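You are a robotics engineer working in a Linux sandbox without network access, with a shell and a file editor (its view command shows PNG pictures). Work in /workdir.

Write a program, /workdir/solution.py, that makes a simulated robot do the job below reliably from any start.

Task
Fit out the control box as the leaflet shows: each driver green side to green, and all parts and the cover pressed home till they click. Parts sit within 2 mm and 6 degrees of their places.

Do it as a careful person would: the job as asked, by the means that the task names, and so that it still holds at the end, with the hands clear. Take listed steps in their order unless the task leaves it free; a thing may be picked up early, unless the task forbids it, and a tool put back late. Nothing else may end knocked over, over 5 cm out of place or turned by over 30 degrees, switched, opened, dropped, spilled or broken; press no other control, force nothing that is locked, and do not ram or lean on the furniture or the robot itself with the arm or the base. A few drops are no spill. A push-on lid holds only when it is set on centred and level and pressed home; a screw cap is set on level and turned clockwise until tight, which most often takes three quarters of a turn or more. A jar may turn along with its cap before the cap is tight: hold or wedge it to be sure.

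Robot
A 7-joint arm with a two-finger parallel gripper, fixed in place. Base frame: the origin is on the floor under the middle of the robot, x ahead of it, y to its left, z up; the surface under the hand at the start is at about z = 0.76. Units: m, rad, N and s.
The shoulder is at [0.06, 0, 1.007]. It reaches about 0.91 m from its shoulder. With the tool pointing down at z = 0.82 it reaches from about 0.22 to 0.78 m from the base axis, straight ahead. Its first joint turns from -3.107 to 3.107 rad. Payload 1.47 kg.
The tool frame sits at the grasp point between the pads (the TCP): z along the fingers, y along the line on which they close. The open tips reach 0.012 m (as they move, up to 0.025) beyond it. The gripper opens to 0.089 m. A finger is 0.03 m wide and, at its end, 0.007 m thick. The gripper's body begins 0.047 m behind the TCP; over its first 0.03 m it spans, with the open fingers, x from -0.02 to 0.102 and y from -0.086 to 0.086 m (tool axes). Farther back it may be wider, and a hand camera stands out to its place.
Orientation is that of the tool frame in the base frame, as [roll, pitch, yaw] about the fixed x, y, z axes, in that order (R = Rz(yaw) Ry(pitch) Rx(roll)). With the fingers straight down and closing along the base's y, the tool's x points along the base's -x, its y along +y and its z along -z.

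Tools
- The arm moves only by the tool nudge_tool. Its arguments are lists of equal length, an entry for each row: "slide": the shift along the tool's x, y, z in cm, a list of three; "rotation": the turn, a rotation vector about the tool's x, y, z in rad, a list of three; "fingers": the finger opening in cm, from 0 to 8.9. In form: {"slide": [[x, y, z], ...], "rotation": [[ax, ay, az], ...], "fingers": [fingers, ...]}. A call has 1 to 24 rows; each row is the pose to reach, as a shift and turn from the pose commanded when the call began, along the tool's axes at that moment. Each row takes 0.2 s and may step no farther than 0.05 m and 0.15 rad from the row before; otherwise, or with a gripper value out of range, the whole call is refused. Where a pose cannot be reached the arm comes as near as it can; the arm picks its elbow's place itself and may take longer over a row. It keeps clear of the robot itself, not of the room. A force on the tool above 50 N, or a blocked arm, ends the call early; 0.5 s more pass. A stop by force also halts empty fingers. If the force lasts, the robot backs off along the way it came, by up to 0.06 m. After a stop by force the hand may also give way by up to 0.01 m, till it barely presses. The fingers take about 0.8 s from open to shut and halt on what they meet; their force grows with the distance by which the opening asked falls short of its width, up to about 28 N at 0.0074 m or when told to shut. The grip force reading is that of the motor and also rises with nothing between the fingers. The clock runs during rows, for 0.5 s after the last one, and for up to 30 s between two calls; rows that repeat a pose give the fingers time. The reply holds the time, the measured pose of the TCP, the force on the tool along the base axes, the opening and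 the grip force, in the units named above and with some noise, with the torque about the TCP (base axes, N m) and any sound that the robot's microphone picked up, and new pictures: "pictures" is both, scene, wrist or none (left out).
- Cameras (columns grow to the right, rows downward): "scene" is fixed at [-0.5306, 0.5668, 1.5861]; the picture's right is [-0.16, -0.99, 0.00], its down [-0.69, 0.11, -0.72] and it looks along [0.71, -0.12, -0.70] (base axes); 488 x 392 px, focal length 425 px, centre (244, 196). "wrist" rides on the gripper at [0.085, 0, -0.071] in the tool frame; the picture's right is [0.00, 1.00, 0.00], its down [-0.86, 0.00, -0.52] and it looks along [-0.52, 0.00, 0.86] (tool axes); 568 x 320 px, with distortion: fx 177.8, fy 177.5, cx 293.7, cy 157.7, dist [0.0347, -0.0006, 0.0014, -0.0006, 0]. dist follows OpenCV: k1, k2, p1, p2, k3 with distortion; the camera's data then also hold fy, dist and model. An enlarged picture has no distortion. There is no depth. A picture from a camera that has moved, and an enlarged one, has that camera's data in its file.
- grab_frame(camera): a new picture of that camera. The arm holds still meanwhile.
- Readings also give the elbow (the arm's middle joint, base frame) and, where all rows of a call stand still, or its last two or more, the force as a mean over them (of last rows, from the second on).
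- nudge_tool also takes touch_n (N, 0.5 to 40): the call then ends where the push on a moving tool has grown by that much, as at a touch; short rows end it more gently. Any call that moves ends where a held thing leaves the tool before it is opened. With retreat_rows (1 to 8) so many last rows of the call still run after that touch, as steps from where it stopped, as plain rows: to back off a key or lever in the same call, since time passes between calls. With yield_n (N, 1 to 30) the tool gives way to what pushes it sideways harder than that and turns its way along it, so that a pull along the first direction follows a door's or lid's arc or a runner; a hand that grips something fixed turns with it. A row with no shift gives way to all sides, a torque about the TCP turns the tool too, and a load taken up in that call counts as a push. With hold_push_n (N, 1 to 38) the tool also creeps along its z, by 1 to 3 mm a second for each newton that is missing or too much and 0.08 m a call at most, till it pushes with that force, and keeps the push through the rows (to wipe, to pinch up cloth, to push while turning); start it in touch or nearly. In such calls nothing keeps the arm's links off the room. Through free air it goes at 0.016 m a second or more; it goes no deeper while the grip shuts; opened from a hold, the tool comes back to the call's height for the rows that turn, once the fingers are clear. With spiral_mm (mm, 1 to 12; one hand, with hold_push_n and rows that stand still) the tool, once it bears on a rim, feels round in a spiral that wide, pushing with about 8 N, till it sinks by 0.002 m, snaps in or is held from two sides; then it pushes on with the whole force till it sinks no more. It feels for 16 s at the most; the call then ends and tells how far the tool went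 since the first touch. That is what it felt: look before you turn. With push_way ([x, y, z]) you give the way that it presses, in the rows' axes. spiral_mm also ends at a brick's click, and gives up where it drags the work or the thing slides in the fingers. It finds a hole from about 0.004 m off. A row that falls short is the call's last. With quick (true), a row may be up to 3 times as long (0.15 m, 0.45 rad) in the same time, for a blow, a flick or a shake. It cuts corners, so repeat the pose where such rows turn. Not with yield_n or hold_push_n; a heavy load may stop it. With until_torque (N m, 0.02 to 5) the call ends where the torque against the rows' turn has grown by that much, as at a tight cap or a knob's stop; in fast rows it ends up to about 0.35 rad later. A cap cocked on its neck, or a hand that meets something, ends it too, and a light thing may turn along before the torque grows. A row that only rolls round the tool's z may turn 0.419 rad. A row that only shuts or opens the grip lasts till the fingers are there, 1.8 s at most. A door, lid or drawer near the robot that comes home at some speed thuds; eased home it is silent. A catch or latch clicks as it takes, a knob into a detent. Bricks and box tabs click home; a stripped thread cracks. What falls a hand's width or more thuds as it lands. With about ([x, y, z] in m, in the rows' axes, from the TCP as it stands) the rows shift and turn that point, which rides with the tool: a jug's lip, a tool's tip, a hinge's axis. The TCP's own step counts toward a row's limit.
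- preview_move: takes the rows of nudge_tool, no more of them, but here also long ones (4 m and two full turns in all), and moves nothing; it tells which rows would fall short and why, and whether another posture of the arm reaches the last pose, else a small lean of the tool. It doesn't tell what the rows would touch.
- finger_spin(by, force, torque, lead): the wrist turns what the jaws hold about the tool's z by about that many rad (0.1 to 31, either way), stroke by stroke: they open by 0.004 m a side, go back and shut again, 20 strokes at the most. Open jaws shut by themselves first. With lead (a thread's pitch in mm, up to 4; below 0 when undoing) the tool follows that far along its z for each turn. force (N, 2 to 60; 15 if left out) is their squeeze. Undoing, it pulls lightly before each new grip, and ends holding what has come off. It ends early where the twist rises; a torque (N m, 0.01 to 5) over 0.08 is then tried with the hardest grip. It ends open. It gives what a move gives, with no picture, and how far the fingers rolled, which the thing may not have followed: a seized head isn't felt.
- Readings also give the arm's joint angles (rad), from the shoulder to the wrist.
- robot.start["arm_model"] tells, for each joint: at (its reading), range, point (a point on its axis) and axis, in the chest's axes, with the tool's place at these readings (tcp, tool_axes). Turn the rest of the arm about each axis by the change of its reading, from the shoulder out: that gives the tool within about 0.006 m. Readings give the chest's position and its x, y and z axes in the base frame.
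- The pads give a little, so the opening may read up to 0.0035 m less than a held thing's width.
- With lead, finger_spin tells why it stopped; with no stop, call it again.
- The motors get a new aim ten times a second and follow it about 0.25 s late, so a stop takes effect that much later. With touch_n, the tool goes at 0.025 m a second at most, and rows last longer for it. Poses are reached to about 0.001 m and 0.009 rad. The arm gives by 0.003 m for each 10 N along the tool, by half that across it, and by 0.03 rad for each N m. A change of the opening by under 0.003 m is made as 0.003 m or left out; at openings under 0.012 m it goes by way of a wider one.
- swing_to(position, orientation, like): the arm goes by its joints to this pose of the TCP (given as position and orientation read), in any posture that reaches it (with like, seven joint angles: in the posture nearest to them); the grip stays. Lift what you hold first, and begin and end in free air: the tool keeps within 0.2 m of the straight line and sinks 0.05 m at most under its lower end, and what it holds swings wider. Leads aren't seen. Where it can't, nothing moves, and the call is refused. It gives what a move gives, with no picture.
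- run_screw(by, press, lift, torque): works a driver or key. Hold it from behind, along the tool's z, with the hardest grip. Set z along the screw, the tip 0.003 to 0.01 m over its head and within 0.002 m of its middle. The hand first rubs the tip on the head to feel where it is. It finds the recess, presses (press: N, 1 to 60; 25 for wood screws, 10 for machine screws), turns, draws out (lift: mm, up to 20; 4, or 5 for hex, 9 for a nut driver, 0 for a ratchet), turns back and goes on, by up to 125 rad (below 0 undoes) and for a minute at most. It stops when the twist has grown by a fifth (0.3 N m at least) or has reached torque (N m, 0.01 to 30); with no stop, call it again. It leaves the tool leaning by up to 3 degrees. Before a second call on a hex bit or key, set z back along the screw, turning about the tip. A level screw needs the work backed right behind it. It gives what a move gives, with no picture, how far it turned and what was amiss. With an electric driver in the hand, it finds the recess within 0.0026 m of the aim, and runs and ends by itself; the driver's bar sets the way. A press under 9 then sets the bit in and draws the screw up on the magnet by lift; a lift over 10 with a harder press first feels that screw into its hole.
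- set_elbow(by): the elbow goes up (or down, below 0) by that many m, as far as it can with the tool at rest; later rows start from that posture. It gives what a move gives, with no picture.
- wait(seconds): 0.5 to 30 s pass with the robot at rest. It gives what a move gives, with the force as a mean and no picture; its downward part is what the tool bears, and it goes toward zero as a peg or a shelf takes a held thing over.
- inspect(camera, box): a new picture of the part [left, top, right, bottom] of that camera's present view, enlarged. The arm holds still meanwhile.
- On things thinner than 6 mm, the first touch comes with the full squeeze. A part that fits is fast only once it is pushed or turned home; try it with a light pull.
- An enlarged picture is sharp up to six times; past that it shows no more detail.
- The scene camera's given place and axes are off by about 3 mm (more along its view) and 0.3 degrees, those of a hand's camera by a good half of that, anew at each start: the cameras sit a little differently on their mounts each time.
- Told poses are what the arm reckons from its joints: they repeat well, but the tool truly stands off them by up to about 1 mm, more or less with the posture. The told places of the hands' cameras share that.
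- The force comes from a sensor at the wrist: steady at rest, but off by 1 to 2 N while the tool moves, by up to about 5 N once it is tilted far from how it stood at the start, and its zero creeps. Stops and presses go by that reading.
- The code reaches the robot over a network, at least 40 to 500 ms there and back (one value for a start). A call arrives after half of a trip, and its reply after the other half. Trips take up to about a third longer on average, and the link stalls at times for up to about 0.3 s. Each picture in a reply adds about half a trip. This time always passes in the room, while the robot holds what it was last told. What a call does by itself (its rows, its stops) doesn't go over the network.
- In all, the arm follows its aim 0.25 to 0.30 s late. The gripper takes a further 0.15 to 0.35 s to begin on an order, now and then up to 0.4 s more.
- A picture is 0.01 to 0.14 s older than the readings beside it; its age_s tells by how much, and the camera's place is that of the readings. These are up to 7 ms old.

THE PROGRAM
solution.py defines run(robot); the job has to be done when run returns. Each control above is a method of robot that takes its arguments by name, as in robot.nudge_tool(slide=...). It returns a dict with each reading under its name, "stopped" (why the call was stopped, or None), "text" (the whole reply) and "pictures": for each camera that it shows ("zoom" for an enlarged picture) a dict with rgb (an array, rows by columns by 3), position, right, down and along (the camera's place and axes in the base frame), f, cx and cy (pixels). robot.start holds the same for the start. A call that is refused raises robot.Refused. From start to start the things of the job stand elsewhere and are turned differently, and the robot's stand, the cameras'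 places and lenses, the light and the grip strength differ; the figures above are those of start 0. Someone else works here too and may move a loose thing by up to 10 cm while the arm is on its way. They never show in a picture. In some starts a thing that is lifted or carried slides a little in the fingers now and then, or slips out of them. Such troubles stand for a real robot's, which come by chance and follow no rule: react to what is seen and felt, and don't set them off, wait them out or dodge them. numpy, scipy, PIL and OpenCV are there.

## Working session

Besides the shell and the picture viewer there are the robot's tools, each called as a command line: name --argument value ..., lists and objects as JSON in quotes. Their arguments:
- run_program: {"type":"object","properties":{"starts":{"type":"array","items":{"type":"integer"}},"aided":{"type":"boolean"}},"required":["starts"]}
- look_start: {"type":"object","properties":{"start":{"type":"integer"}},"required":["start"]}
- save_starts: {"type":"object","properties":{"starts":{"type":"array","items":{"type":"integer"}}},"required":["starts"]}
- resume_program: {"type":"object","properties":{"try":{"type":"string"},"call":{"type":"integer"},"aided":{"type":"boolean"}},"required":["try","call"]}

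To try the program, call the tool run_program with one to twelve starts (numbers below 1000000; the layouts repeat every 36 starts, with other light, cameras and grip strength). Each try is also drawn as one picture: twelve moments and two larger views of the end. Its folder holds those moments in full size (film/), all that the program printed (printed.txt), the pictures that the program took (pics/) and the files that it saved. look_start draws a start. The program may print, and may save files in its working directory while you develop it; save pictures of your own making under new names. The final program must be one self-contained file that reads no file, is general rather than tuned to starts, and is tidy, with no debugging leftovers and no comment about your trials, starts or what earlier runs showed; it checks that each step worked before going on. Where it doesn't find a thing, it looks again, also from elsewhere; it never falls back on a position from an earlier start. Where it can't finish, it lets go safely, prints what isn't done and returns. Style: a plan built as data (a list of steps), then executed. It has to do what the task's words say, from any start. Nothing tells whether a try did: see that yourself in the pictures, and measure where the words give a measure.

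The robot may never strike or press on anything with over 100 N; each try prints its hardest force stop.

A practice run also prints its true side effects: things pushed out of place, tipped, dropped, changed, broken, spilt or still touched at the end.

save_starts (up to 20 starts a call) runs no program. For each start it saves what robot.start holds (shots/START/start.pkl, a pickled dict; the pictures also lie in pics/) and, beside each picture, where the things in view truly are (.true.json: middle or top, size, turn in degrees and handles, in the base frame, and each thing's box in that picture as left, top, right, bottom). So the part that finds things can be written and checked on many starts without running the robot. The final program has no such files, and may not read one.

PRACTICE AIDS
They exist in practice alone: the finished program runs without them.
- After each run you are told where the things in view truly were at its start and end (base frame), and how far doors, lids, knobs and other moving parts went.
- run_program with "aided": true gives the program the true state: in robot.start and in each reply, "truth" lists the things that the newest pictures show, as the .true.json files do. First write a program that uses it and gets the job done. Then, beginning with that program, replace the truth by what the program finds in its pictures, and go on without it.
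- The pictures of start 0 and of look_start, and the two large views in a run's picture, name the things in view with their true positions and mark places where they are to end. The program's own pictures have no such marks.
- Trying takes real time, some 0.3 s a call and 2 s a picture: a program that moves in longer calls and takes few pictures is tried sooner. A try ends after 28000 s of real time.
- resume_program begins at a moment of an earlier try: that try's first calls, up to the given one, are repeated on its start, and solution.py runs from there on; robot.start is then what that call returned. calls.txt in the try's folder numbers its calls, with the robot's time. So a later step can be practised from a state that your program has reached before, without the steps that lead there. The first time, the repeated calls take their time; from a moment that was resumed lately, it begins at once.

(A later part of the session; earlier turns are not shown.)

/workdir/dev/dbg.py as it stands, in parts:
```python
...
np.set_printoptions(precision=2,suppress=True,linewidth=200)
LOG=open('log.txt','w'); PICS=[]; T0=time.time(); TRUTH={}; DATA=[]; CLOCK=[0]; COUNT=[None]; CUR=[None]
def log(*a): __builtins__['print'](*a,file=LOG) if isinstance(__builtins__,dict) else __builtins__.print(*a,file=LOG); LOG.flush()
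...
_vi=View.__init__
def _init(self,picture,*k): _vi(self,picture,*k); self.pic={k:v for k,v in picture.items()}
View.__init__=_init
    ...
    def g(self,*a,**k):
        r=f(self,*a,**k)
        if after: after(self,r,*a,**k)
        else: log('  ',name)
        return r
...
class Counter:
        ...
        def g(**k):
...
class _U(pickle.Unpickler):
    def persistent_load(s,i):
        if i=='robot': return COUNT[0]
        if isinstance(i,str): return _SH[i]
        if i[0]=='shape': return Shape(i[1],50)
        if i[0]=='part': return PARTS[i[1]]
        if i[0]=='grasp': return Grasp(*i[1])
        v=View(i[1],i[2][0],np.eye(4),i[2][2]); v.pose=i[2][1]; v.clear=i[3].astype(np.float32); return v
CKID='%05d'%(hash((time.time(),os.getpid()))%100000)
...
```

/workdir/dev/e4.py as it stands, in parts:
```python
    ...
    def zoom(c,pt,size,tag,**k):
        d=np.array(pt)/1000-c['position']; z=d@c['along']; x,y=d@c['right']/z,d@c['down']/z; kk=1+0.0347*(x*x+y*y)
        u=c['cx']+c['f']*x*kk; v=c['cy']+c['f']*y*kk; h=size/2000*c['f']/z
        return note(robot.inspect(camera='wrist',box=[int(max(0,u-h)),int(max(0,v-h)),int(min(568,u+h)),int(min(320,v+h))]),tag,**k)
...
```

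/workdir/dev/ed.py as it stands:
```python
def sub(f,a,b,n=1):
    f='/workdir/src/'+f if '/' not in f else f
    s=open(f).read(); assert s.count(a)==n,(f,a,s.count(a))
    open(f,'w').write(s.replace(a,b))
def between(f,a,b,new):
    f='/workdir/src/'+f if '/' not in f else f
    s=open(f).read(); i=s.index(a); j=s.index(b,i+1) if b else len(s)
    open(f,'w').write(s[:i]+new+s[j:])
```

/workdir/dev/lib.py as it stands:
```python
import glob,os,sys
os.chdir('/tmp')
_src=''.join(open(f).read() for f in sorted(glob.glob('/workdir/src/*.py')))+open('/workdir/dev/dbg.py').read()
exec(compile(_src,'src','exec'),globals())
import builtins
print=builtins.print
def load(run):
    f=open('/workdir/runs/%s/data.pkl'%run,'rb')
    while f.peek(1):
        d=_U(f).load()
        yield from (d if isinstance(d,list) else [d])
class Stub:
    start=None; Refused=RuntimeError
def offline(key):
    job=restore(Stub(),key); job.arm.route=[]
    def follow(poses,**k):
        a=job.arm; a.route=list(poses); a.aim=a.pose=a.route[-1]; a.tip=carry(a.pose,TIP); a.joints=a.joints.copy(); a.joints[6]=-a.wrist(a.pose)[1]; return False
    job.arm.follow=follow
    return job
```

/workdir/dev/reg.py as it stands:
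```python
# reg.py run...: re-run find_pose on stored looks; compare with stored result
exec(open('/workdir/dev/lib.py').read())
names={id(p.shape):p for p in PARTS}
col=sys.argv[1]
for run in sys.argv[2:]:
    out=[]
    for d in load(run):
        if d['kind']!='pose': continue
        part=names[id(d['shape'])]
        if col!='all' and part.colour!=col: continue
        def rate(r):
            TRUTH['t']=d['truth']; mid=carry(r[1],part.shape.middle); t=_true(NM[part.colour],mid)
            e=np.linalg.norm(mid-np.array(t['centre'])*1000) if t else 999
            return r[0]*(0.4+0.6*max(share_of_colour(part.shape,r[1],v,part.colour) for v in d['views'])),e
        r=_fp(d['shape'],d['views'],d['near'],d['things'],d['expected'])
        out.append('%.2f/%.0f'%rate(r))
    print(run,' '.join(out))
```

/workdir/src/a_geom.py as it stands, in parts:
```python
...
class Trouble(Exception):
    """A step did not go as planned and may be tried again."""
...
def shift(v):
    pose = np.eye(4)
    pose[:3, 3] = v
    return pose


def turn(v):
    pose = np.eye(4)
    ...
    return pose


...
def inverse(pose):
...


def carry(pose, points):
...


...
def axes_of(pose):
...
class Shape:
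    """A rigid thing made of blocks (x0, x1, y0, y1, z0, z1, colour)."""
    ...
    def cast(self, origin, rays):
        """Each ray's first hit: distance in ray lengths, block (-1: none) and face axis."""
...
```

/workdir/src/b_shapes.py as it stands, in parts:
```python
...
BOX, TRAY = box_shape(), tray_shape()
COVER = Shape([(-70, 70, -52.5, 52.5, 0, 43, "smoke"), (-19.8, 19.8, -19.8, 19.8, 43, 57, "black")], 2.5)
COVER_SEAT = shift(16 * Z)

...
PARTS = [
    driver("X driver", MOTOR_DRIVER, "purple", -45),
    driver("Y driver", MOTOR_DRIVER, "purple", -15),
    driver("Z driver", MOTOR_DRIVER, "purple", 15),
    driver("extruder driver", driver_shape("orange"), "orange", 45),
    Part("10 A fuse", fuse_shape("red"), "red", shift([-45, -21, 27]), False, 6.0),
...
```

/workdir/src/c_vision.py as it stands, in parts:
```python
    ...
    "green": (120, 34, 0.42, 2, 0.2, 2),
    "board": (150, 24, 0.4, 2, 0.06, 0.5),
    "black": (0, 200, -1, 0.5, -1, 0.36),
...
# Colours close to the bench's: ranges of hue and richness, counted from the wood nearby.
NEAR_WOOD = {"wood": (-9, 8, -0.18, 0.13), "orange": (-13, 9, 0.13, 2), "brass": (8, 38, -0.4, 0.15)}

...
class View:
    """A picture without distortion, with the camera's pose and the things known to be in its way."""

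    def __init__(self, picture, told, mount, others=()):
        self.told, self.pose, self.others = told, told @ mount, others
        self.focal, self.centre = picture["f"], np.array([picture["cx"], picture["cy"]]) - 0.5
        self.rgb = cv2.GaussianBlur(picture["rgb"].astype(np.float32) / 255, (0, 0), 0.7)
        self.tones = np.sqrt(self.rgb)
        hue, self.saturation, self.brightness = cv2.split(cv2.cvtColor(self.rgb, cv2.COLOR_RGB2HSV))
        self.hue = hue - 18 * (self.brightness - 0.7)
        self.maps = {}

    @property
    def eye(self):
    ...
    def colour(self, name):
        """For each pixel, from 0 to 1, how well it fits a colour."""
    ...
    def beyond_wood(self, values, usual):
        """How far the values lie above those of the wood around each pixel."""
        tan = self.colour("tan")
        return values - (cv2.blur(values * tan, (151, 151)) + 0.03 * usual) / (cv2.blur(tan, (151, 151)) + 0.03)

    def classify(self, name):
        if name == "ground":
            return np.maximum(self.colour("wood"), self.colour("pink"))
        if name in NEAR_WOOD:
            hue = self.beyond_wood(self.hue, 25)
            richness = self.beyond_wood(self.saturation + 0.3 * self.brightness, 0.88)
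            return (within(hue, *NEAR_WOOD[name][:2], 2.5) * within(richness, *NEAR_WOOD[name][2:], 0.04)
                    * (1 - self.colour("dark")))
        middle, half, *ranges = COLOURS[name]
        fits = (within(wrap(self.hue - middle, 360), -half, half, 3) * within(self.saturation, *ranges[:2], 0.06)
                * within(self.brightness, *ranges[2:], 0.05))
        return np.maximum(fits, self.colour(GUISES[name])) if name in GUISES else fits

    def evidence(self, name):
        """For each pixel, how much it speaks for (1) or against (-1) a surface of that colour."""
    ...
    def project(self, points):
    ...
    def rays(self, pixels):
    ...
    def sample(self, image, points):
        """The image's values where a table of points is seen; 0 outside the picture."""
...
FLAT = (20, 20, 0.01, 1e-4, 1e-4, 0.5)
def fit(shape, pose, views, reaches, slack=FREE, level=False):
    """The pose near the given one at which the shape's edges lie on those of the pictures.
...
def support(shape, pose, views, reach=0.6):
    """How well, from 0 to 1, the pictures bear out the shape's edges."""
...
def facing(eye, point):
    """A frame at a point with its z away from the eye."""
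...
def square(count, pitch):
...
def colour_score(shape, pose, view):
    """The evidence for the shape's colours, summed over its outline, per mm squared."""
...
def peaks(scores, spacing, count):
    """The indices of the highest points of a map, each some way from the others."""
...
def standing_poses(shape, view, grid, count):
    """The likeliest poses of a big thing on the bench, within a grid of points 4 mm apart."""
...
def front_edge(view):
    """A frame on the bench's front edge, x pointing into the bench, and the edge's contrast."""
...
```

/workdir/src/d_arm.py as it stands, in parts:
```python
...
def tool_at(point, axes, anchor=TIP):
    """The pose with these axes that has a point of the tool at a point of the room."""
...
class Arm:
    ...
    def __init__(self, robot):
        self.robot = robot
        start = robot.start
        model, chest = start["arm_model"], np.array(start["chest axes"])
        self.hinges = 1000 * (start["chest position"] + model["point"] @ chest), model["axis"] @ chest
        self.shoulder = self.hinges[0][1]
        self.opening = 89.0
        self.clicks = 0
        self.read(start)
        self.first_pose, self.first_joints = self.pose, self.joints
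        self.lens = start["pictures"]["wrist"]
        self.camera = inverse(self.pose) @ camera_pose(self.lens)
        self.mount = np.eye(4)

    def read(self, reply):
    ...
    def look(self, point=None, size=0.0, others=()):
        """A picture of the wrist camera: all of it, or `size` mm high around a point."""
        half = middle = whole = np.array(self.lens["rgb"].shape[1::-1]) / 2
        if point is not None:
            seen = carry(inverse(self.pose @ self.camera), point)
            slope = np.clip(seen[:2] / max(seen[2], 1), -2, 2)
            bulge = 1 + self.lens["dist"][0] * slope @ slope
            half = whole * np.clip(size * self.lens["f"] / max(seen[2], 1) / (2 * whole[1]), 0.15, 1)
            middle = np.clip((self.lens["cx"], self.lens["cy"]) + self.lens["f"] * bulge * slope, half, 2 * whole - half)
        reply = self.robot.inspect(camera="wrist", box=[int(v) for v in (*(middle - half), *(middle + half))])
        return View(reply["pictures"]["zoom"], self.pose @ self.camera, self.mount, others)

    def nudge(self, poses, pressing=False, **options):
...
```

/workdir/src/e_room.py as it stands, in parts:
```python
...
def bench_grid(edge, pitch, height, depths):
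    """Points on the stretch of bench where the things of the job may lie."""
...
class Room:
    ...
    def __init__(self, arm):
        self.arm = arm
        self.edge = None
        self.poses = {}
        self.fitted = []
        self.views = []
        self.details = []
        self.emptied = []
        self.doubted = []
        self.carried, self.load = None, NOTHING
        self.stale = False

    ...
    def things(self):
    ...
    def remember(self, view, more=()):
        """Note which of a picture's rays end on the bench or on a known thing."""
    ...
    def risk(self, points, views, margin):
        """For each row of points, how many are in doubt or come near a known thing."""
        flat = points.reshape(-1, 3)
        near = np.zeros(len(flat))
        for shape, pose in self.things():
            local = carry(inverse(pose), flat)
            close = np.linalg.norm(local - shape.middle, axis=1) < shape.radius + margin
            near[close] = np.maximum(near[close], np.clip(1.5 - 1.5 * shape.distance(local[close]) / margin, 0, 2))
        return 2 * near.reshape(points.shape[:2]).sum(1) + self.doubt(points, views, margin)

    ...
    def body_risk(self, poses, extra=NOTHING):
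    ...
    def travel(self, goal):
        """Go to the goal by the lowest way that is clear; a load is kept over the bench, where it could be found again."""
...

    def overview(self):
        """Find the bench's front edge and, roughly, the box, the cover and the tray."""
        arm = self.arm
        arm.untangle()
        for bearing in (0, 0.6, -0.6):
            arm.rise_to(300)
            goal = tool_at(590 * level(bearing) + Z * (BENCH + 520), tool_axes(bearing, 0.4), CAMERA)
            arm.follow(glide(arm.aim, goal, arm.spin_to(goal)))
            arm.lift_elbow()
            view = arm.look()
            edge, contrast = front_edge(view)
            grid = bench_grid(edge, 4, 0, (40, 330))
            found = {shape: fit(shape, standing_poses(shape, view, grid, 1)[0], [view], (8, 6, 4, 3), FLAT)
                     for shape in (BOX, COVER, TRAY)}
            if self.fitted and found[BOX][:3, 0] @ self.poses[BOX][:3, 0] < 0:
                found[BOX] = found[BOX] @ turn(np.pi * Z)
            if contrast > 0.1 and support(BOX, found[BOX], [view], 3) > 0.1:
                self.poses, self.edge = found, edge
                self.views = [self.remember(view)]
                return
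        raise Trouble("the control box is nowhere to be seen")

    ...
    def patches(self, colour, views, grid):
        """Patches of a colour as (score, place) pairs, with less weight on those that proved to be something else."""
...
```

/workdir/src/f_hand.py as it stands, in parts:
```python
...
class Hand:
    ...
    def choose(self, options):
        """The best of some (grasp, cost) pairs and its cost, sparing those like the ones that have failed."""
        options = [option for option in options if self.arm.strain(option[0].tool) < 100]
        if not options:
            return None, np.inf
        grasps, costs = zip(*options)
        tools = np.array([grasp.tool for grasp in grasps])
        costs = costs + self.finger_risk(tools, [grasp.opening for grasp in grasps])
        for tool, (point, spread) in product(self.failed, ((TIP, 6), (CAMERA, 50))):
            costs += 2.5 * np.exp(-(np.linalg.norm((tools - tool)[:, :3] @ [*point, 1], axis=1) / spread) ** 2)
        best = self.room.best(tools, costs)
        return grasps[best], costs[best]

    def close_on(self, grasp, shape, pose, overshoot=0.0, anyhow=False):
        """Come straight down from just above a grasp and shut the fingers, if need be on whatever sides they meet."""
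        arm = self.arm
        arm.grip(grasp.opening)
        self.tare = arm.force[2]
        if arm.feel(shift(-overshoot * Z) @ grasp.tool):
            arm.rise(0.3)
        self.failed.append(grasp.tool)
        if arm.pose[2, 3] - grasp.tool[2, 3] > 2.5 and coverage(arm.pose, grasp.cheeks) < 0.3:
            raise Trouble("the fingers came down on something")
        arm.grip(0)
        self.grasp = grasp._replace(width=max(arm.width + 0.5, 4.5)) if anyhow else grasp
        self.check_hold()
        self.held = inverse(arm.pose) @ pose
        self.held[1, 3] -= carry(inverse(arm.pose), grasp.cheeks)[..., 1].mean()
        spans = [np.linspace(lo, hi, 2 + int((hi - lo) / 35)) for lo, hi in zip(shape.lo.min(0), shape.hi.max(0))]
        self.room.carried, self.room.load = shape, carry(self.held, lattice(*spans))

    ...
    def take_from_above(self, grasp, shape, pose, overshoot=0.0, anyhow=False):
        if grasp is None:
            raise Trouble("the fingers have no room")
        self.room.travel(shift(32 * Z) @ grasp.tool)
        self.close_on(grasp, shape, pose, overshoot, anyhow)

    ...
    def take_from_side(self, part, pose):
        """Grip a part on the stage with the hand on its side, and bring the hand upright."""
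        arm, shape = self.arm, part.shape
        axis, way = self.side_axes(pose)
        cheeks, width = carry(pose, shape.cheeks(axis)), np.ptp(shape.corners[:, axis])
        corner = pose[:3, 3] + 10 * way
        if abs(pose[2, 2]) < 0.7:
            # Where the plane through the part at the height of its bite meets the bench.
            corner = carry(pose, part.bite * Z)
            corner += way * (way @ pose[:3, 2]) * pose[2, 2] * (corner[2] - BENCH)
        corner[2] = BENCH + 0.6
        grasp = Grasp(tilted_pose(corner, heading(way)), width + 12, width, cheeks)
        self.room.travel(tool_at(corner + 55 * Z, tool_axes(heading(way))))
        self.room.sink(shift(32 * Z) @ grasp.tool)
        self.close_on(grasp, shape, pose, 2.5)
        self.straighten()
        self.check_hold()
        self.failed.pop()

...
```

View /workdir/runs/029_start13/film.png

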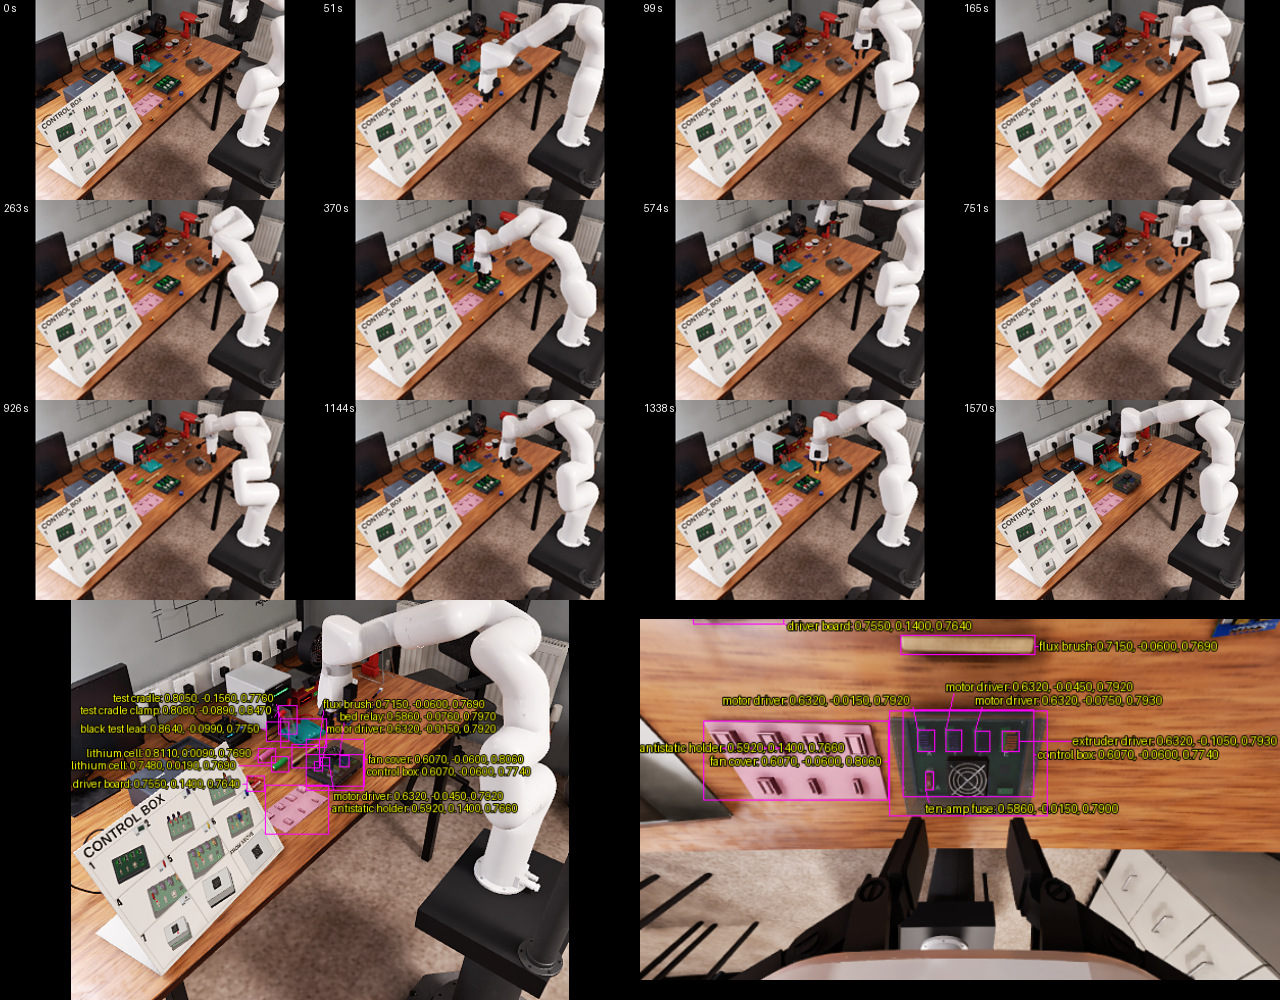

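```bash
cd /workdir; cat > /tmp/b.py <<'E'
exec(open('/workdir/dev/lib.py').read())
job=offline('94609_208'); arm,room,hand=job.arm,job.room,job.hand
job=offline('94609_175'); arm,room,hand=job.arm,job.room,job.hand
ims=[]
C=np.array([800,-93,847.])
for v in room.views[:6]:
    c=v.project(C); h=110*v.focal/np.linalg.norm(C-v.eye); sc=160/h
    M=np.array([[sc,0,160-sc*c[0]],[0,sc,160-sc*c[1]]])
    im=(v.rgb[...,::-1]*255).astype(np.uint8); im2=(im*(0.35+0.65*v.clear[...,None])).astype(np.uint8); im2[...,0]=np.where(v.clear<.5,200,im2[...,0])
    ims.append(np.concatenate([cv2.warpAffine(i,M,(320,320),flags=cv2.INTER_CUBIC) for i in (im,im2)]))
    print(v.eye.round(),v.focal)
cv2.imwrite('/tmp/m.png',np.concatenate(ims,1))
import json
for f in glob.glob('/workdir/shots/*/pics/*true.json')+glob.glob('/workdir/shots/*/*true.json'):
    for t in json.load(open(f)) if isinstance(json.load(open(f)),list) else json.load(open(f)).get('things',[]):
        if 'cradle' in t['name'] and '/13/' in f: print(t)
E
python3 /tmp/b.py; ls shots shots/13 shots/13/*/ | head -60 | tr '\n' ' '
```

```text
[ 589.   -2. 1280.] 181.6
[ 634. -121. 1187.] 181.6
[ 635.  169. 1188.] 181.6
[643. -24. 959.] 181.6
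[600. -60. 966.] 181.6
[ 633. -103.  959.] 181.6
shots: 0 1 10 11 12 13 14 15 16 17 18 19 2 3 4 5 6 7 8 9  shots/13: pics start.pkl  shots/13/pics/: 000_scene.json 000_scene.png 000_scene.true.json 000_wrist.json 000_wrist.png 000_wrist.true.json 
```

View /tmp/m.png

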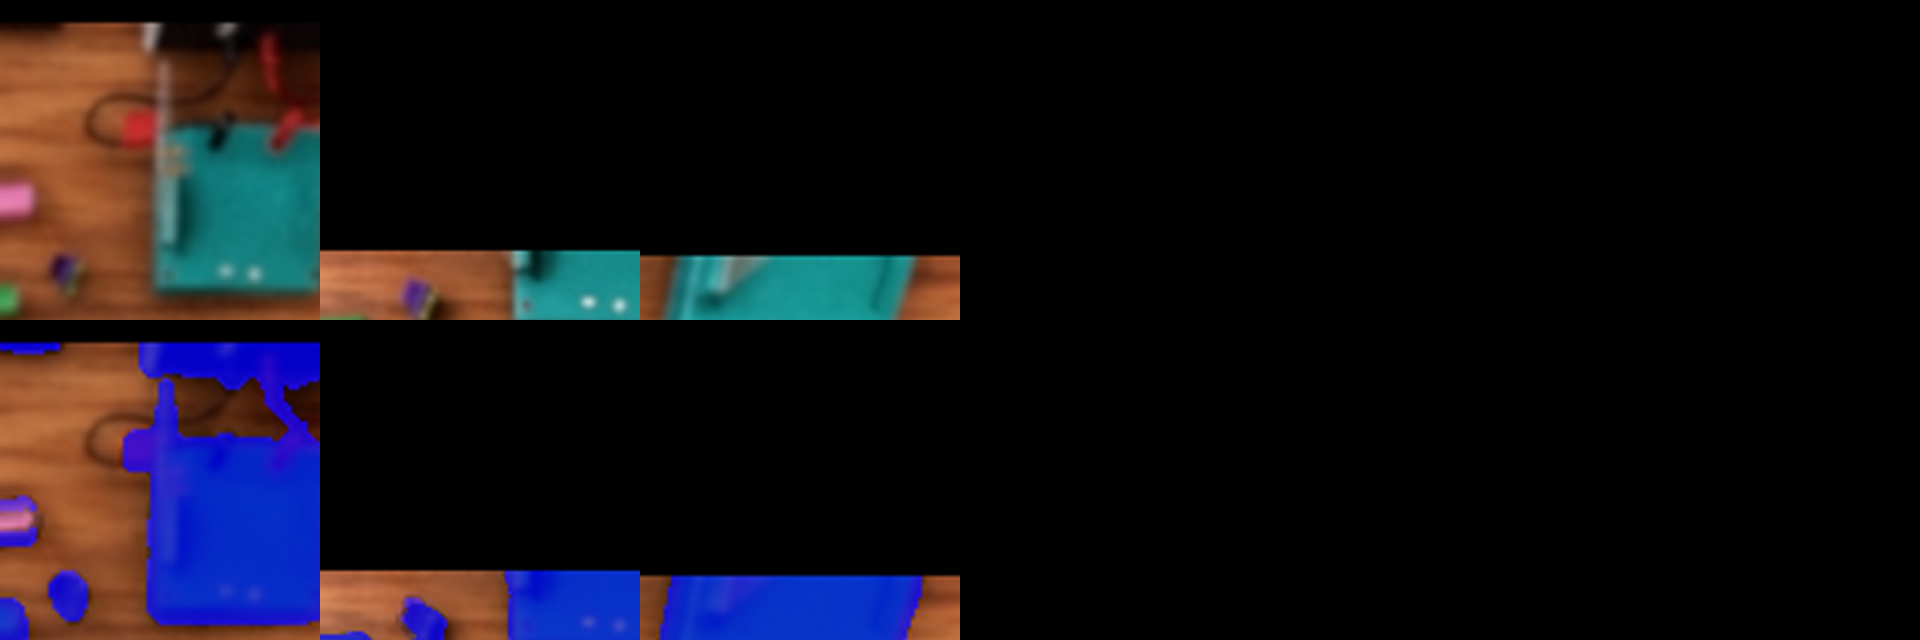

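```bash
cd /workdir; python3 - <<'E'
import json
for s in (13,0,5):
    J=json.load(open('shots/%d/pics/000_scene.true.json'%s)); J=J if isinstance(J,list) else J[[k for k in J if isinstance(J[k],list)][0]]
    for t in J:
        if 'cradle' in t['name'] or (s==13 and t['centre'][0]<0.93 and t.get('size',[0,0,0])[2]>0.03): print(s,{k:v for k,v in t.items() if k!='box'})
E
python3 - <<'E'
import cv2,numpy as np,glob,json
fs=sorted(glob.glob('/workdir/runs/029_start13/pics/*zoom.png'))
sel=[]
for f in fs:
    j=json.load(open(f[:-3]+'json')); p=np.array(j['position'])
    if j['f']<200 and np.linalg.norm(p[:2]-[.78,-.06])<.13: sel.append(f); print(f[-12:],p.round(3))
ims=[cv2.imread(f) for f in sel[:4]]
cv2.imwrite('/tmp/m.png',np.concatenate([np.concatenate(ims[:2],1),np.concatenate(ims[2:4],1)]))
E
```

```text
13 {'name': 'fan cover', 'centre': [0.558, -0.325, 0.789], 'size': [0.14, 0.105, 0.059], 'yaw': -21.0, 'tilt': 0, 'foot_top_z': [0.76, 0.819]}
0 {'name': 'test cradle clamp', 'centre': [0.631, 0.43, 0.847], 'handles': [[0.617, 0.444, 0.875]], 'moves': 'turns', 'axis': [-0.71, -0.71, 0.0], 'pivot': [0.643, 0.417, 0.796], 'now': 105.0, 'shut_open': [0.0, 105.0]}
0 {'name': 'test cradle', 'centre': [0.682, 0.386, 0.776], 'size': [0.11, 0.1, 0.032], 'yaw': -45.0, 'tilt': 0, 'foot_top_z': [0.76, 0.792]}
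214_zoom.png [ 0.762 -0.057  0.938]
251_zoom.png [ 0.717 -0.044  0.931]
286_zoom.png [ 0.763 -0.058  0.938]
322_zoom.png [ 0.764 -0.059  0.938]
524_zoom.png [0.704 0.031 0.937]
527_zoom.png [0.7   0.029 1.187]
```

View /tmp/m.png

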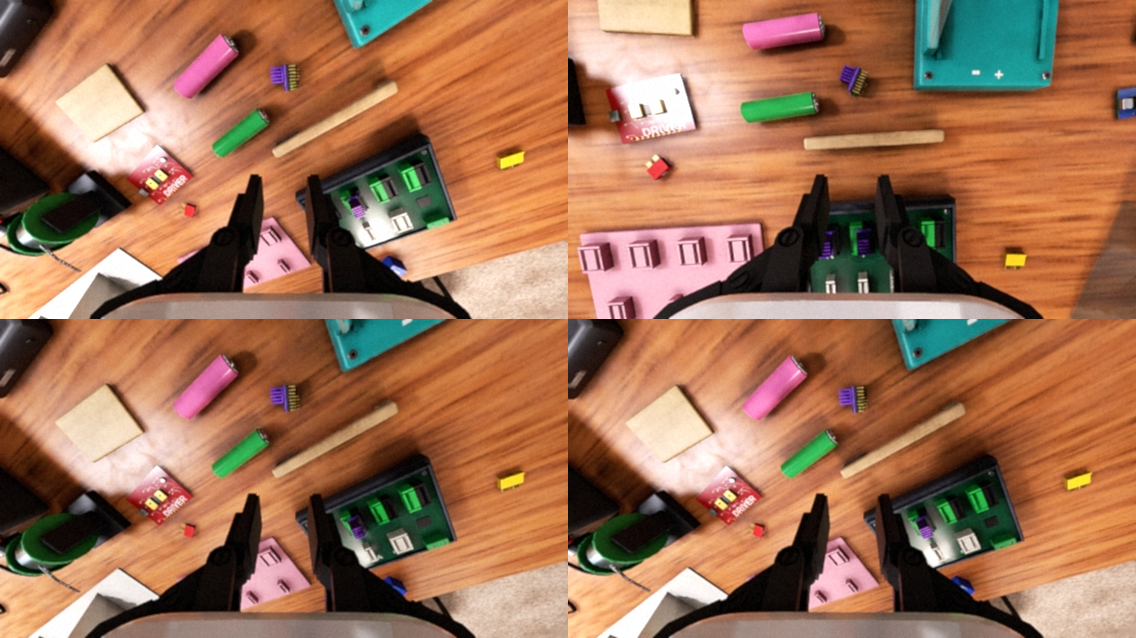

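```bash
cd /workdir; cat > /tmp/b.py <<'E'
exec(open('/workdir/dev/lib.py').read())
import re
ims=[]
for d in sorted(glob.glob('/workdir/runs/02[89]_*')):
    key=re.search(r'== ck (\S+)',open(d+'/log.txt').read()).group(1)
    job=offline(key); room=job.room; v=room.views[0]
    grid=bench_grid(room.edge,4,0,(40,330)); out=[]
    for p in standing_poses(COVER,v,grid,3):
        p=fit(COVER,p,[v],(8,6,4,3),FLAT)
        out.append('%s c%.0f s%.2f/%.2f'%(p[:2,3].round(),colour_score(COVER,p,v),support(COVER,p,[v],3),support(COVER,p,room.views[:3],3)))
    print(d[-11:],' | '.join(out))
    if d.endswith(('15','t8')): ims.append(cv2.resize((v.rgb[...,::-1]*255).astype(np.uint8),None,fx=1.6,fy=1.6,interpolation=cv2.INTER_CUBIC))
    t=v.colour('tan')>.5; r=v.saturation+.3*v.brightness
    print('    wood richness',np.percentile(r[t],[5,50,95]),'hue',np.percentile(v.hue[t],[5,50,95]), 'details',[np.percentile((w.saturation+.3*w.brightness)[w.colour('tan')>.5],50).round(2).item() for w in room.details])
cv2.imwrite('/tmp/m.png',np.concatenate(ims))
E
python3 /tmp/b.py
```

```text
028_start11 [ 578. -102.] c12544 s0.37/0.34 | [ 525. -571.] c2052 s0.19/0.12 | [589. 475.] c4498 s0.07/0.06
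    wood richness [0.78 0.9  0.96] hue [22.45 24.29 26.99] details [0.8799999952316284, 0.8899999856948853, 0.8799999952316284, 0.8799999952316284]
/028_start6 [ 493. -155.] c12977 s0.33/0.40 | [536. 458.] c4146 s0.07/0.05 | [ 532. -558.] c-1094 s0.11/0.09
    wood richness [0.77 0.87 0.92] hue [22.11 23.72 26.85] details [0.8899999856948853, 0.8700000047683716, 0.8500000238418579, 0.8700000047683716]
/028_start8 [ 662. -301.] c2803 s0.41/0.33 | [ 656. -693.] c-1875 s0.08/0.07 | [ 593. -691.] c-206 s0.07/0.07
    wood richness [0.75 0.9  0.96] hue [22.1  23.86 28.44] details [0.9300000071525574, 0.9100000262260437, 0.9300000071525574, 0.8999999761581421]
/028_start9 [ 658. -340.] c10308 s0.26/0.34 | [ 682. -697.] c-3742 s0.04/0.05 | [ 767. -700.] c-3946 s0.05/0.05
    wood richness [0.79 0.88 0.93] hue [23.25 24.99 28.12] details [0.8600000143051147, 0.8700000047683716, 0.8500000238418579, 0.8700000047683716]
029_start12 [ 586. -290.] c11593 s0.30/0.34 | [613. 368.] c3767 s0.07/0.06 | [ 652. -693.] c-2864 s0.04/0.04
    wood richness [0.77 0.86 0.91] hue [22.63 24.58 27.61] details [0.8500000238418579, 0.8500000238418579, 0.8399999737739563, 0.8500000238418579]
029_start13 [ 556. -327.] c9755 s0.33/0.35 | [ 494. -303.] c-2651 s0.09/0.08 | [ 532. -699.] c-2310 s0.05/0.06
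    wood richness [0.78 0.88 0.93] hue [20.1  22.26 25.54] details [0.9200000166893005, 0.9100000262260437, 0.8999999761581421, 0.9300000071525574]
029_start14 [ 623. -247.] c10404 s0.29/0.32 | [ 615. -655.] c-846 s0.07/0.06 | [ 538. -639.] c-1560 s0.16/0.10
    wood richness [0.79 0.9  0.95] hue [22.41 24.31 27.3 ] details [0.9100000262260437, 0.8799999952316284, 0.8799999952316284, 0.8700000047683716]
029_start15 [ 599. -605.] c1096 s0.16/0.12 | [ 515. -612.] c1893 s0.17/0.12 | [ 576. -193.] c3992 s0.24/0.26
    wood richness [0.81 0.97 1.02] hue [17.72 19.64 25.33] details [0.9700000286102295, 0.9599999785423279, 0.9700000286102295, 0.9700000286102295]
```

View /tmp/m.png

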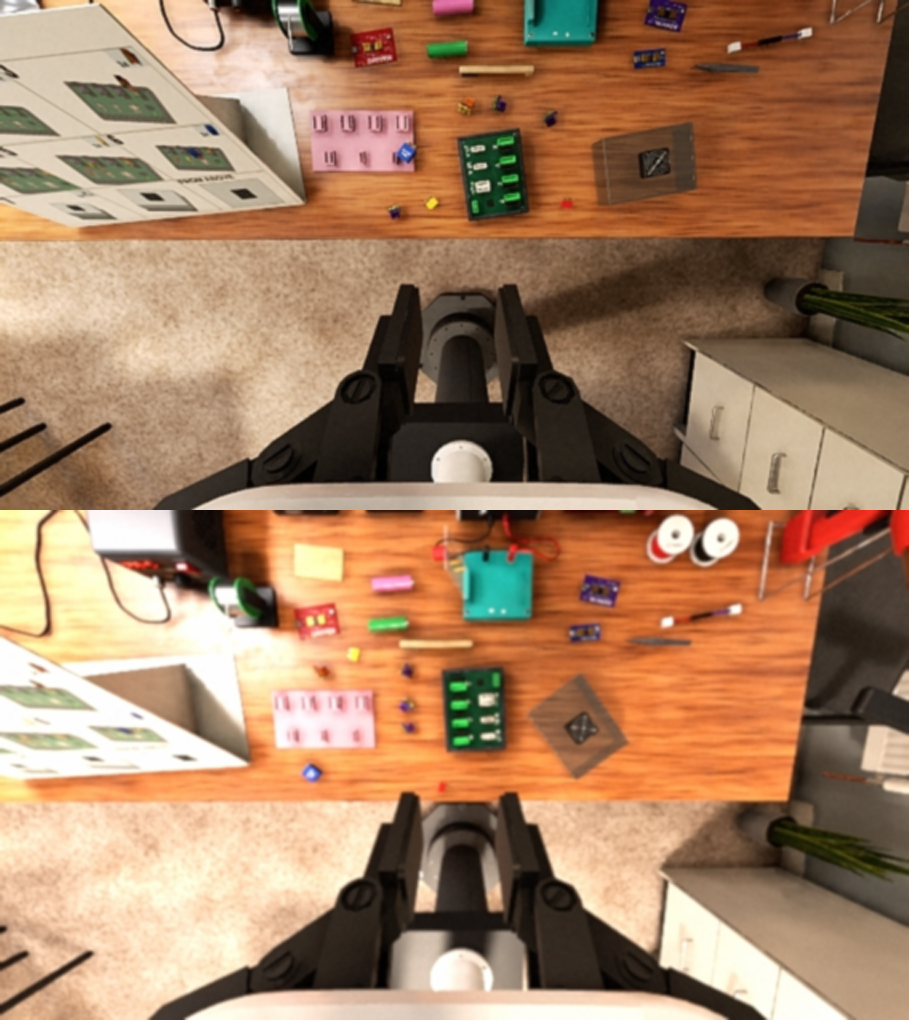

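```bash
cd /workdir; cat > /tmp/b.py <<'E'
exec(open('/workdir/dev/lib.py').read())
import re,json
from PIL import Image
for d in sorted(glob.glob('/workdir/runs/02[6789]_*')):
    fs=sorted(glob.glob(d+'/pics/*zoom.png')); out=[]
    for f in fs[:7]+fs[40:200:40]:
        im=np.array(Image.open(f).convert('RGB')).astype(np.float32)/255
        h,s,v=cv2.split(cv2.cvtColor(im,cv2.COLOR_RGB2HSV)); t=(h>14)&(h<38)&(s>.5)&(v>.3)
        out.append((np.median(im[t],0)*100).round().astype(int) if t.sum()>500 else '-')
    print(d[-11:],*out[:1],'|',*out[1:4],'|',*out[7:])
E
python3 /tmp/b.py
```

```text
026_start10 [55 33 19] | [51 30 16] [68 41 22] [57 35 19] | [74 45 25] [64 39 22] [60 39 24] [67 44 28]
/026_start2 [60 34 20] | [60 34 20] [67 38 22] [58 33 18] | [52 28 14] [67 41 27] [64 37 21]
/026_start4 [66 38 21] | [67 39 21] [70 42 22] [48 27 15] | [66 41 23] [72 43 23] [64 38 21]
/026_start5 [51 29 16] | [55 32 17] [54 32 17] [51 29 15] | [53 30 15] [58 33 17] [62 39 24]
/027_start4 [66 38 21] | [67 39 21] [70 42 22] [48 27 15] | [65 37 18] [55 36 24] [73 44 24]
/027_start6 [65 38 21] | [67 39 22] [71 41 22] [67 39 22] | [59 33 17] [71 41 23] [65 38 21] [67 40 22]
/027_start7 [64 39 22] | [60 37 21] [72 45 26] [65 40 22] | [60 36 20] [58 35 20] [62 38 22] [70 45 25]
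/027_start8 [60 34 18] | [58 32 16] [70 38 18] [63 35 17] | [55 29 13] [67 38 19]
028_start11 [66 38 20] | [71 41 22] [62 35 19] [59 33 18] | [71 40 20] [65 36 18] [80 51 27] [61 34 16]
/028_start6 [65 38 21] | [67 39 22] [71 41 22] [66 39 22] | [62 35 20] [69 40 23] [83 56 36]
/028_start8 [60 34 18] | [58 32 16] [70 38 18] [63 35 17] | [58 31 15] [65 35 16] [58 31 16]
/028_start9 [71 44 24] | [64 39 22] [72 46 25] [67 40 22] | [67 40 22] [69 41 22] [69 43 24] [67 41 22]
029_start12 [66 39 22] | [61 36 20] [71 44 25] [60 35 19] | [64 38 20] [65 39 22] [70 42 24] [62 36 19]
029_start13 [66 36 21] | [80 45 26] [84 48 27] [75 42 24] | [78 43 24] [80 46 26] [67 37 20] [80 44 25]
029_start14 [72 42 23] | [61 36 19] [77 46 25] [62 36 19] | [71 44 24] [66 40 21] [76 52 34]
029_start15 [89 49 26] | [86 48 25] [89 48 27] [79 43 23] | [93 51 24] [89 49 25] [97 54 27]
```

```bash
cd /workdir; cat > /tmp/b.py <<'E'
exec(open('/workdir/dev/lib.py').read())
for run in ('029_start12','029_start13','029_start14','029_start15','028_start8','028_start9','028_start11','028_start6'):
    n=0
    for d in load(run):
        if d['kind']!='pose' or d['shape'] is not PARTS[3].shape: continue
        n+=1
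        if n>3+(run[-2:]=='12'): break
        v=d['views'][0]; sh,p=d['shape'],d['result'][1]
        pts=carry(facing(v.eye,carry(p,sh.middle)),square(40,.7)); rays=(pts-v.eye).reshape(-1,3)
        hit,b,_=sh.cast(carry(inverse(p),v.eye),rays@p[:3,:3]); m=(b>=0)&(sh.colour[b]==sh.colours.index('orange'))
        r=v.saturation+.3*v.brightness; g=lambda im:v.sample(im,pts).ravel()[m]
        print(run[-7:],n,'orange rich',np.percentile(g(r),[10,50,90]),'hue',np.percentile(g(v.hue),[10,50,90]).round(),'local %.2f'%np.median(g(r-v.beyond_wood(r,.88))),'fit %.2f'%g(v.colour('orange')).mean(),'img',np.percentile(r[v.colour('tan')>.5],[50,95]))
E
python3 /tmp/b.py
```

```text
start12 1 orange rich [0.98 1.09 1.16] hue [11. 23. 27.] local 0.87 fit 0.73 img [0.86 0.89]
start12 2 orange rich [0.89 1.02 1.1 ] hue [17. 31. 36.] local 0.87 fit 0.40 img [0.87 0.91]
start12 3 orange rich [0.93 1.09 1.15] hue [11. 23. 27.] local 0.87 fit 0.70 img [0.85 0.91]
start12 4 orange rich [0.16 1.08 1.17] hue [13. 24. 35.] local 0.93 fit 0.43 img [0.85 0.9 ]
start13 1 orange rich [1.02 1.13 1.2 ] hue [19. 20. 22.] local 0.92 fit 0.85 img [0.92 0.95]
start13 2 orange rich [0.97 1.07 1.16] hue [17. 27. 36.] local 0.92 fit 0.36 img [0.93 0.96]
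start13 3 orange rich [0.98 1.14 1.21] hue [11. 19. 22.] local 0.93 fit 0.81 img [0.94 0.97]
start14 1 orange rich [0.94 1.08 1.14] hue [15. 23. 29.] local 0.90 fit 0.68 img [0.88 0.95]
start14 2 orange rich [0.94 1.05 1.13] hue [20. 31. 35.] local 0.91 fit 0.44 img [0.91 0.95]
start14 3 orange rich [0.99 1.12 1.17] hue [12. 23. 26.] local 0.92 fit 0.73 img [0.91 0.94]
start15 1 orange rich [1.01 1.17 1.24] hue [20. 24. 38.] local 0.96 fit 0.64 img [0.95 1.  ]
start15 2 orange rich [0.97 1.08 1.17] hue [16. 31. 40.] local 0.97 fit 0.22 img [0.99 1.02]
start15 3 orange rich [1.03 1.16 1.24] hue [10. 18. 25.] local 0.98 fit 0.75 img [1.   1.03]
_start8 1 orange rich [1.   1.1  1.19] hue [21. 24. 26.] local 0.93 fit 0.68 img [0.91 0.96]
_start8 2 orange rich [0.98 1.06 1.13] hue [13. 19. 23.] local 0.95 fit 0.37 img [0.94 0.99]
_start8 3 orange rich [0.97 1.11 1.15] hue [ 7. 21. 27.] local 0.94 fit 0.48 img [0.94 0.98]
_start9 1 orange rich [1.01 1.12 1.19] hue [18. 25. 30.] local 0.91 fit 0.86 img [0.89 0.92]
_start9 2 orange rich [0.96 1.06 1.14] hue [19. 30. 36.] local 0.89 fit 0.53 img [0.88 0.92]
_start9 3 orange rich [1.   1.12 1.17] hue [10. 23. 26.] local 0.88 fit 0.74 img [0.87 0.92]
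start11 1 orange rich [1.02 1.12 1.19] hue [23. 25. 29.] local 0.92 fit 0.80 img [0.91 0.95]
start11 2 orange rich [0.92 1.07 1.15] hue [17. 27. 31.] local 0.91 fit 0.62 img [0.91 0.95]
start11 3 orange rich [0.96 1.1  1.18] hue [13. 22. 28.] local 0.92 fit 0.75 img [0.92 0.95]
_start6 1 orange rich [0.93 1.04 1.11] hue [20. 26. 28.] local 0.88 fit 0.65 img [0.88 0.93]
_start6 2 orange rich [0.99 1.09 1.17] hue [17. 26. 31.] local 0.88 fit 0.78 img [0.88 0.93]
_start6 3 orange rich [0.96 1.11 1.18] hue [13. 22. 26.] local 0.88 fit 0.81 img [0.88 0.93]
```

```bash
cd /workdir; R="029_start12 029_start13 029_start15 028_start8"; python3 dev/reg.py orange $R | cut -c1-200; cat > /tmp/e.py <<'E'
exec(open('/workdir/dev/ed.py').read())
# exposure and orange
sub('c_vision.py','''told, mount, others=()):
        self.told, self.pose, self.others = told, told @ mount, others''','''told, mount, gain, others=()):
        self.told, self.pose, self.others = told, told @ mount, others''')
sub('c_vision.py','''picture["rgb"].astype(np.float32) / 255,''','''picture["rgb"] * np.float32(gain / 255),''')
sub('c_vision.py','''        self.maps = {}
''','''        self.richness = self.saturation + 0.3 * self.brightness
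        self.maps = {}
''')
sub('c_vision.py','''        tan = self.colour("tan")
''','''        tan = self.colour("tan") * (self.richness < 1)
''')
sub('c_vision.py','self.beyond_wood(self.saturation + 0.3 * self.brightness, 0.88)','self.beyond_wood(self.richness, 0.88)')
sub('c_vision.py','"orange": (-13, 9, 0.13, 2)','"orange": (-13, 14, 0.11, 2)')
sub('c_vision.py','''    "board": (150''','''    "teal": (178, 16, 0.5, 2, 0.3, 2),
    "board": (150''')
sub('d_arm.py','''        self.mount = np.eye(4)
''','''        self.mount, self.gain = np.eye(4), 1.0
''')
sub('d_arm.py','''self.pose @ self.camera, self.mount, others)
''','''self.pose @ self.camera, self.mount, self.gain, others)

    def set_gain(self):
        """Make the bench's wood look as bright as the colour classes expect."""
        view = self.look()
        wood = view.brightness[view.colour("tan") > 0.5]
        if len(wood) > 3000:
            self.gain *= 0.66 / np.median(wood)
''')
sub('b_shapes.py','''COVER_SEAT =''','''# The teal test cradle's clamp is too clear to be seen, and stands open beyond the cradle's side.
CLAMP = Shape([(-46, 46, side * near, side * far, *z, "clear") for side in (-1, 1)
               for near, far, z in ((40, 76, (30, 85)), (52, 104, (85, 142)))], 50)
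COVER_SEAT =''')
sub('e_room.py','''        self.fitted = []
''','''        self.clamps = []
        self.fitted = []
''')
sub('e_room.py','''        for shape, pose in self.things():
            local''','''        for shape, pose in self.things() + self.clamps:
            local''')
between('e_room.py','''            view = arm.look()
            edge, contrast''','''        raise Trouble("the control box is nowhere''','''            arm.set_gain()
            if self.make_out(arm.look()):
                return
''')
sub('e_room.py','''    def overview(self):
        """Find the bench's front edge and, roughly, the box, the cover and the tray."""
''','''    def make_out(self, view):
        """Find the bench's front edge and, roughly, the big things in a wide picture; tells whether it shows them."""
        edge, contrast = front_edge(view)
        grid, found = bench_grid(edge, 4, 0, (40, 330)), {}
        for shape in (BOX, COVER, TRAY):
            poses = [fit(shape, pose, [view], (8, 6, 4, 3), FLAT) for pose in standing_poses(shape, view, grid, 5)]
            found[shape] = max(poses, key=lambda pose: support(shape, pose, [view], 3) + colour_score(shape, pose, view) / 5e4)
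        if contrast < 0.1 or support(BOX, found[BOX], [view], 3) < 0.1:
            return False
        if self.fitted and found[BOX][:3, 0] @ self.poses[BOX][:3, 0] < 0:
            found[BOX] = found[BOX] @ turn(np.pi * Z)
        grid = bench_grid(edge, 4, 28, (100, 520))
        teal = cv2.blur(view.sample(view.evidence("teal"), grid), (27, 25))
        self.clamps = [(CLAMP, shift(grid[p] - 28 * Z) @ axes_of(edge)) for p in peaks(teal, 30, 1) if teal[p] > 0.2]
        self.poses, self.edge = found, edge
        self.views = [self.remember(view)]
        return True

    def overview(self):
        """Look at the bench from high above, if need be from several sides."""
''')
# failed grasps are noted before the approach
sub('f_hand.py','''        self.failed.append(grasp.tool)
        if arm.pose''','''        if arm.pose''')
sub('f_hand.py','''        self.room.travel(shift(32 * Z) @ grasp.tool)
''','''        self.failed.append(grasp.tool)
        self.room.travel(shift(32 * Z) @ grasp.tool)
''')
sub('f_hand.py','''        self.room.travel(tool_at(corner + 55 * Z''','''        self.failed.append(grasp.tool)
        self.room.travel(tool_at(corner + 55 * Z''')
sub('f_hand.py','''        return grasps[best], costs[best]
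''','''        return grasps[best], costs[best] + self.room.body_risk([tools[best]])[0]
''')
sub('/workdir/dev/dbg.py',"_vi(self,picture,*k); self.pic={k:v for k,v in picture.items()}","_vi(self,picture,*k); self.pic={**picture,'gain':k[2]}")
sub('/workdir/dev/dbg.py',"v=View(i[1],i[2][0],np.eye(4),i[2][2])","v=View(i[1],i[2][0],np.eye(4),i[1].get('gain',GAIN[0]),i[2][2])")
sub('/workdir/dev/dbg.py',"LOG=open","GAIN=[1.]; LOG=open")
sub('/workdir/dev/reg.py',"    out=[]\n","    out=[]; GAIN[0]=.74 if run=='029_start15' else 1\n")
E
python3 /tmp/e.py; python3 dev/reg.py orange $R | cut -c1-200 &
cat > /tmp/b.py <<'E'
exec(open('/workdir/dev/lib.py').read())
import re
for d in sorted(glob.glob('/workdir/runs/02[89]_*')):
    GAIN[0]=.74 if d.endswith('t15') else 1
    key=re.search(r'== ck (\S+)',open(d+'/log.txt').read()).group(1)
    job=offline(key); room=job.room; v=room.views[0]; t0=time.process_time()
    print(d[-11:],room.make_out(v),[(p[:2,3].round().tolist(),round(support(s,p,[v],3),2).item()) for s,p in room.poses.items()],[p[:3,3].round() for s,p in room.clamps],'%.1f'%(time.process_time()-t0))
    print('    orange',[(round(s),*p[:2].round().tolist()) for s,p in sorted(room.patches('orange',room.details,bench_grid(room.edge,2,8,(0,560))),key=lambda f:-f[0])[:4]])
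E
python3 /tmp/b.py; wait
```

```text
029_start12 0.43/1 0.53/1 0.49/0 0.19/6 0.13/11 0.03/123 0.06/229 0.02/286 0.04/283 0.05/342 0.03/374 0.10/338 0.05/222 0.02/375 0.02/367 0.20/8 0.17/6 0.02/388 0.08/119 0.04/101 0.06/220 0.04/220 0.0
029_start13 0.36/1 0.44/1 0.49/0
029_start15 0.38/1 0.45/1 0.53/1
028_start8 0.58/0 0.55/0 0.33/0
028_start11 True [([587.0, 59.0], 0.28), ([578.0, -102.0], 0.37), ([552.0, 236.0], 0.26)] [array([796.,  -8., 760.])] 0.9
    orange [(257, 486.0, 56.0), (74, 738.0, 350.0), (36, 746.0, 130.0), (35, 706.0, 78.0)]
/028_start6 True [([513.0, 115.0], 0.21), ([493.0, -155.0], 0.33), ([540.0, 292.0], 0.25)] [array([748., -12., 760.])] 0.9
    orange [(230, 434.0, 324.0), (18, 710.0, 274.0), (14, 694.0, 154.0), (11, 628.0, 246.0)]
/028_start8 True [([649.0, -57.0], 0.45), ([662.0, -301.0], 0.41), ([709.0, 166.0], 0.21)] [array([ 896., -156.,  760.])] 0.8
    orange [(172, 574.0, -302.0), (134, 766.0, -18.0), (82, 768.0, -6.0), (68, 626.0, 260.0)]
/028_start9 True [([659.0, -100.0], 0.26), ([658.0, -340.0], 0.26), ([641.0, 140.0], 0.32)] [array([ 848., -156.,  760.])] 0.8
    orange [(249, 556.0, -90.0), (45, 738.0, 202.0), (36, 788.0, 202.0), (31, 758.0, -70.0)]
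029_start12 True [([608.0, -51.0], 0.31), ([586.0, -290.0], 0.3), ([592.0, 141.0], 0.32)] [array([ 800., -156.,  760.])] 0.8
    orange [(247, 638.0, 48.0), (234, 638.0, 48.0), (52, 626.0, 48.0), (50, 740.0, 210.0)]
029_start13 True [([608.0, -64.0], 0.27), ([556.0, -327.0], 0.33), ([594.0, 140.0], 0.31)] [array([ 801., -158.,  760.])] 0.8
    orange [(246, 498.0, 221.0), (30, 473.0, -306.0), (30, 746.0, 3.0), (22, 762.0, 123.0)]
029_start14 True [([672.0, -1.0], 0.25), ([623.0, -247.0], 0.29), ([643.0, 188.0], 0.3)] [array([ 844., -112.,  760.])] 0.8
    orange [(168, 618.0, -130.0), (47, 788.0, 256.0), (47, 800.0, 32.0), (45, 760.0, -20.0)]
029_start15 True [([609.0, -24.0], 0.3), ([576.0, -193.0], 0.26), ([593.0, 233.0], 0.1)] [array([800., -60., 760.])] 0.9
    orange [(203, 672.0, 230.0), (65, 750.0, 78.0), (57, 608.0, -248.0), (53, 670.0, 78.0)]
029_start12 0.43/1 0.56/1 0.51/0 0.26/6 0.26/10 0.04/123 0.05/230 0.02/286 0.03/274 0.12/340 0.04/373 0.09/336 0.05/224 0.02/370 0.02/373 0.26/5 0.23/5 0.03/377 0.09/120 0.04/102 0.06/220 0.06/223 0.0
029_start13 0.36/1 0.46/1 0.52/0
029_start15 0.38/1 0.50/1 0.55/1
028_start8 0.59/0 0.59/0 0.35/0
```

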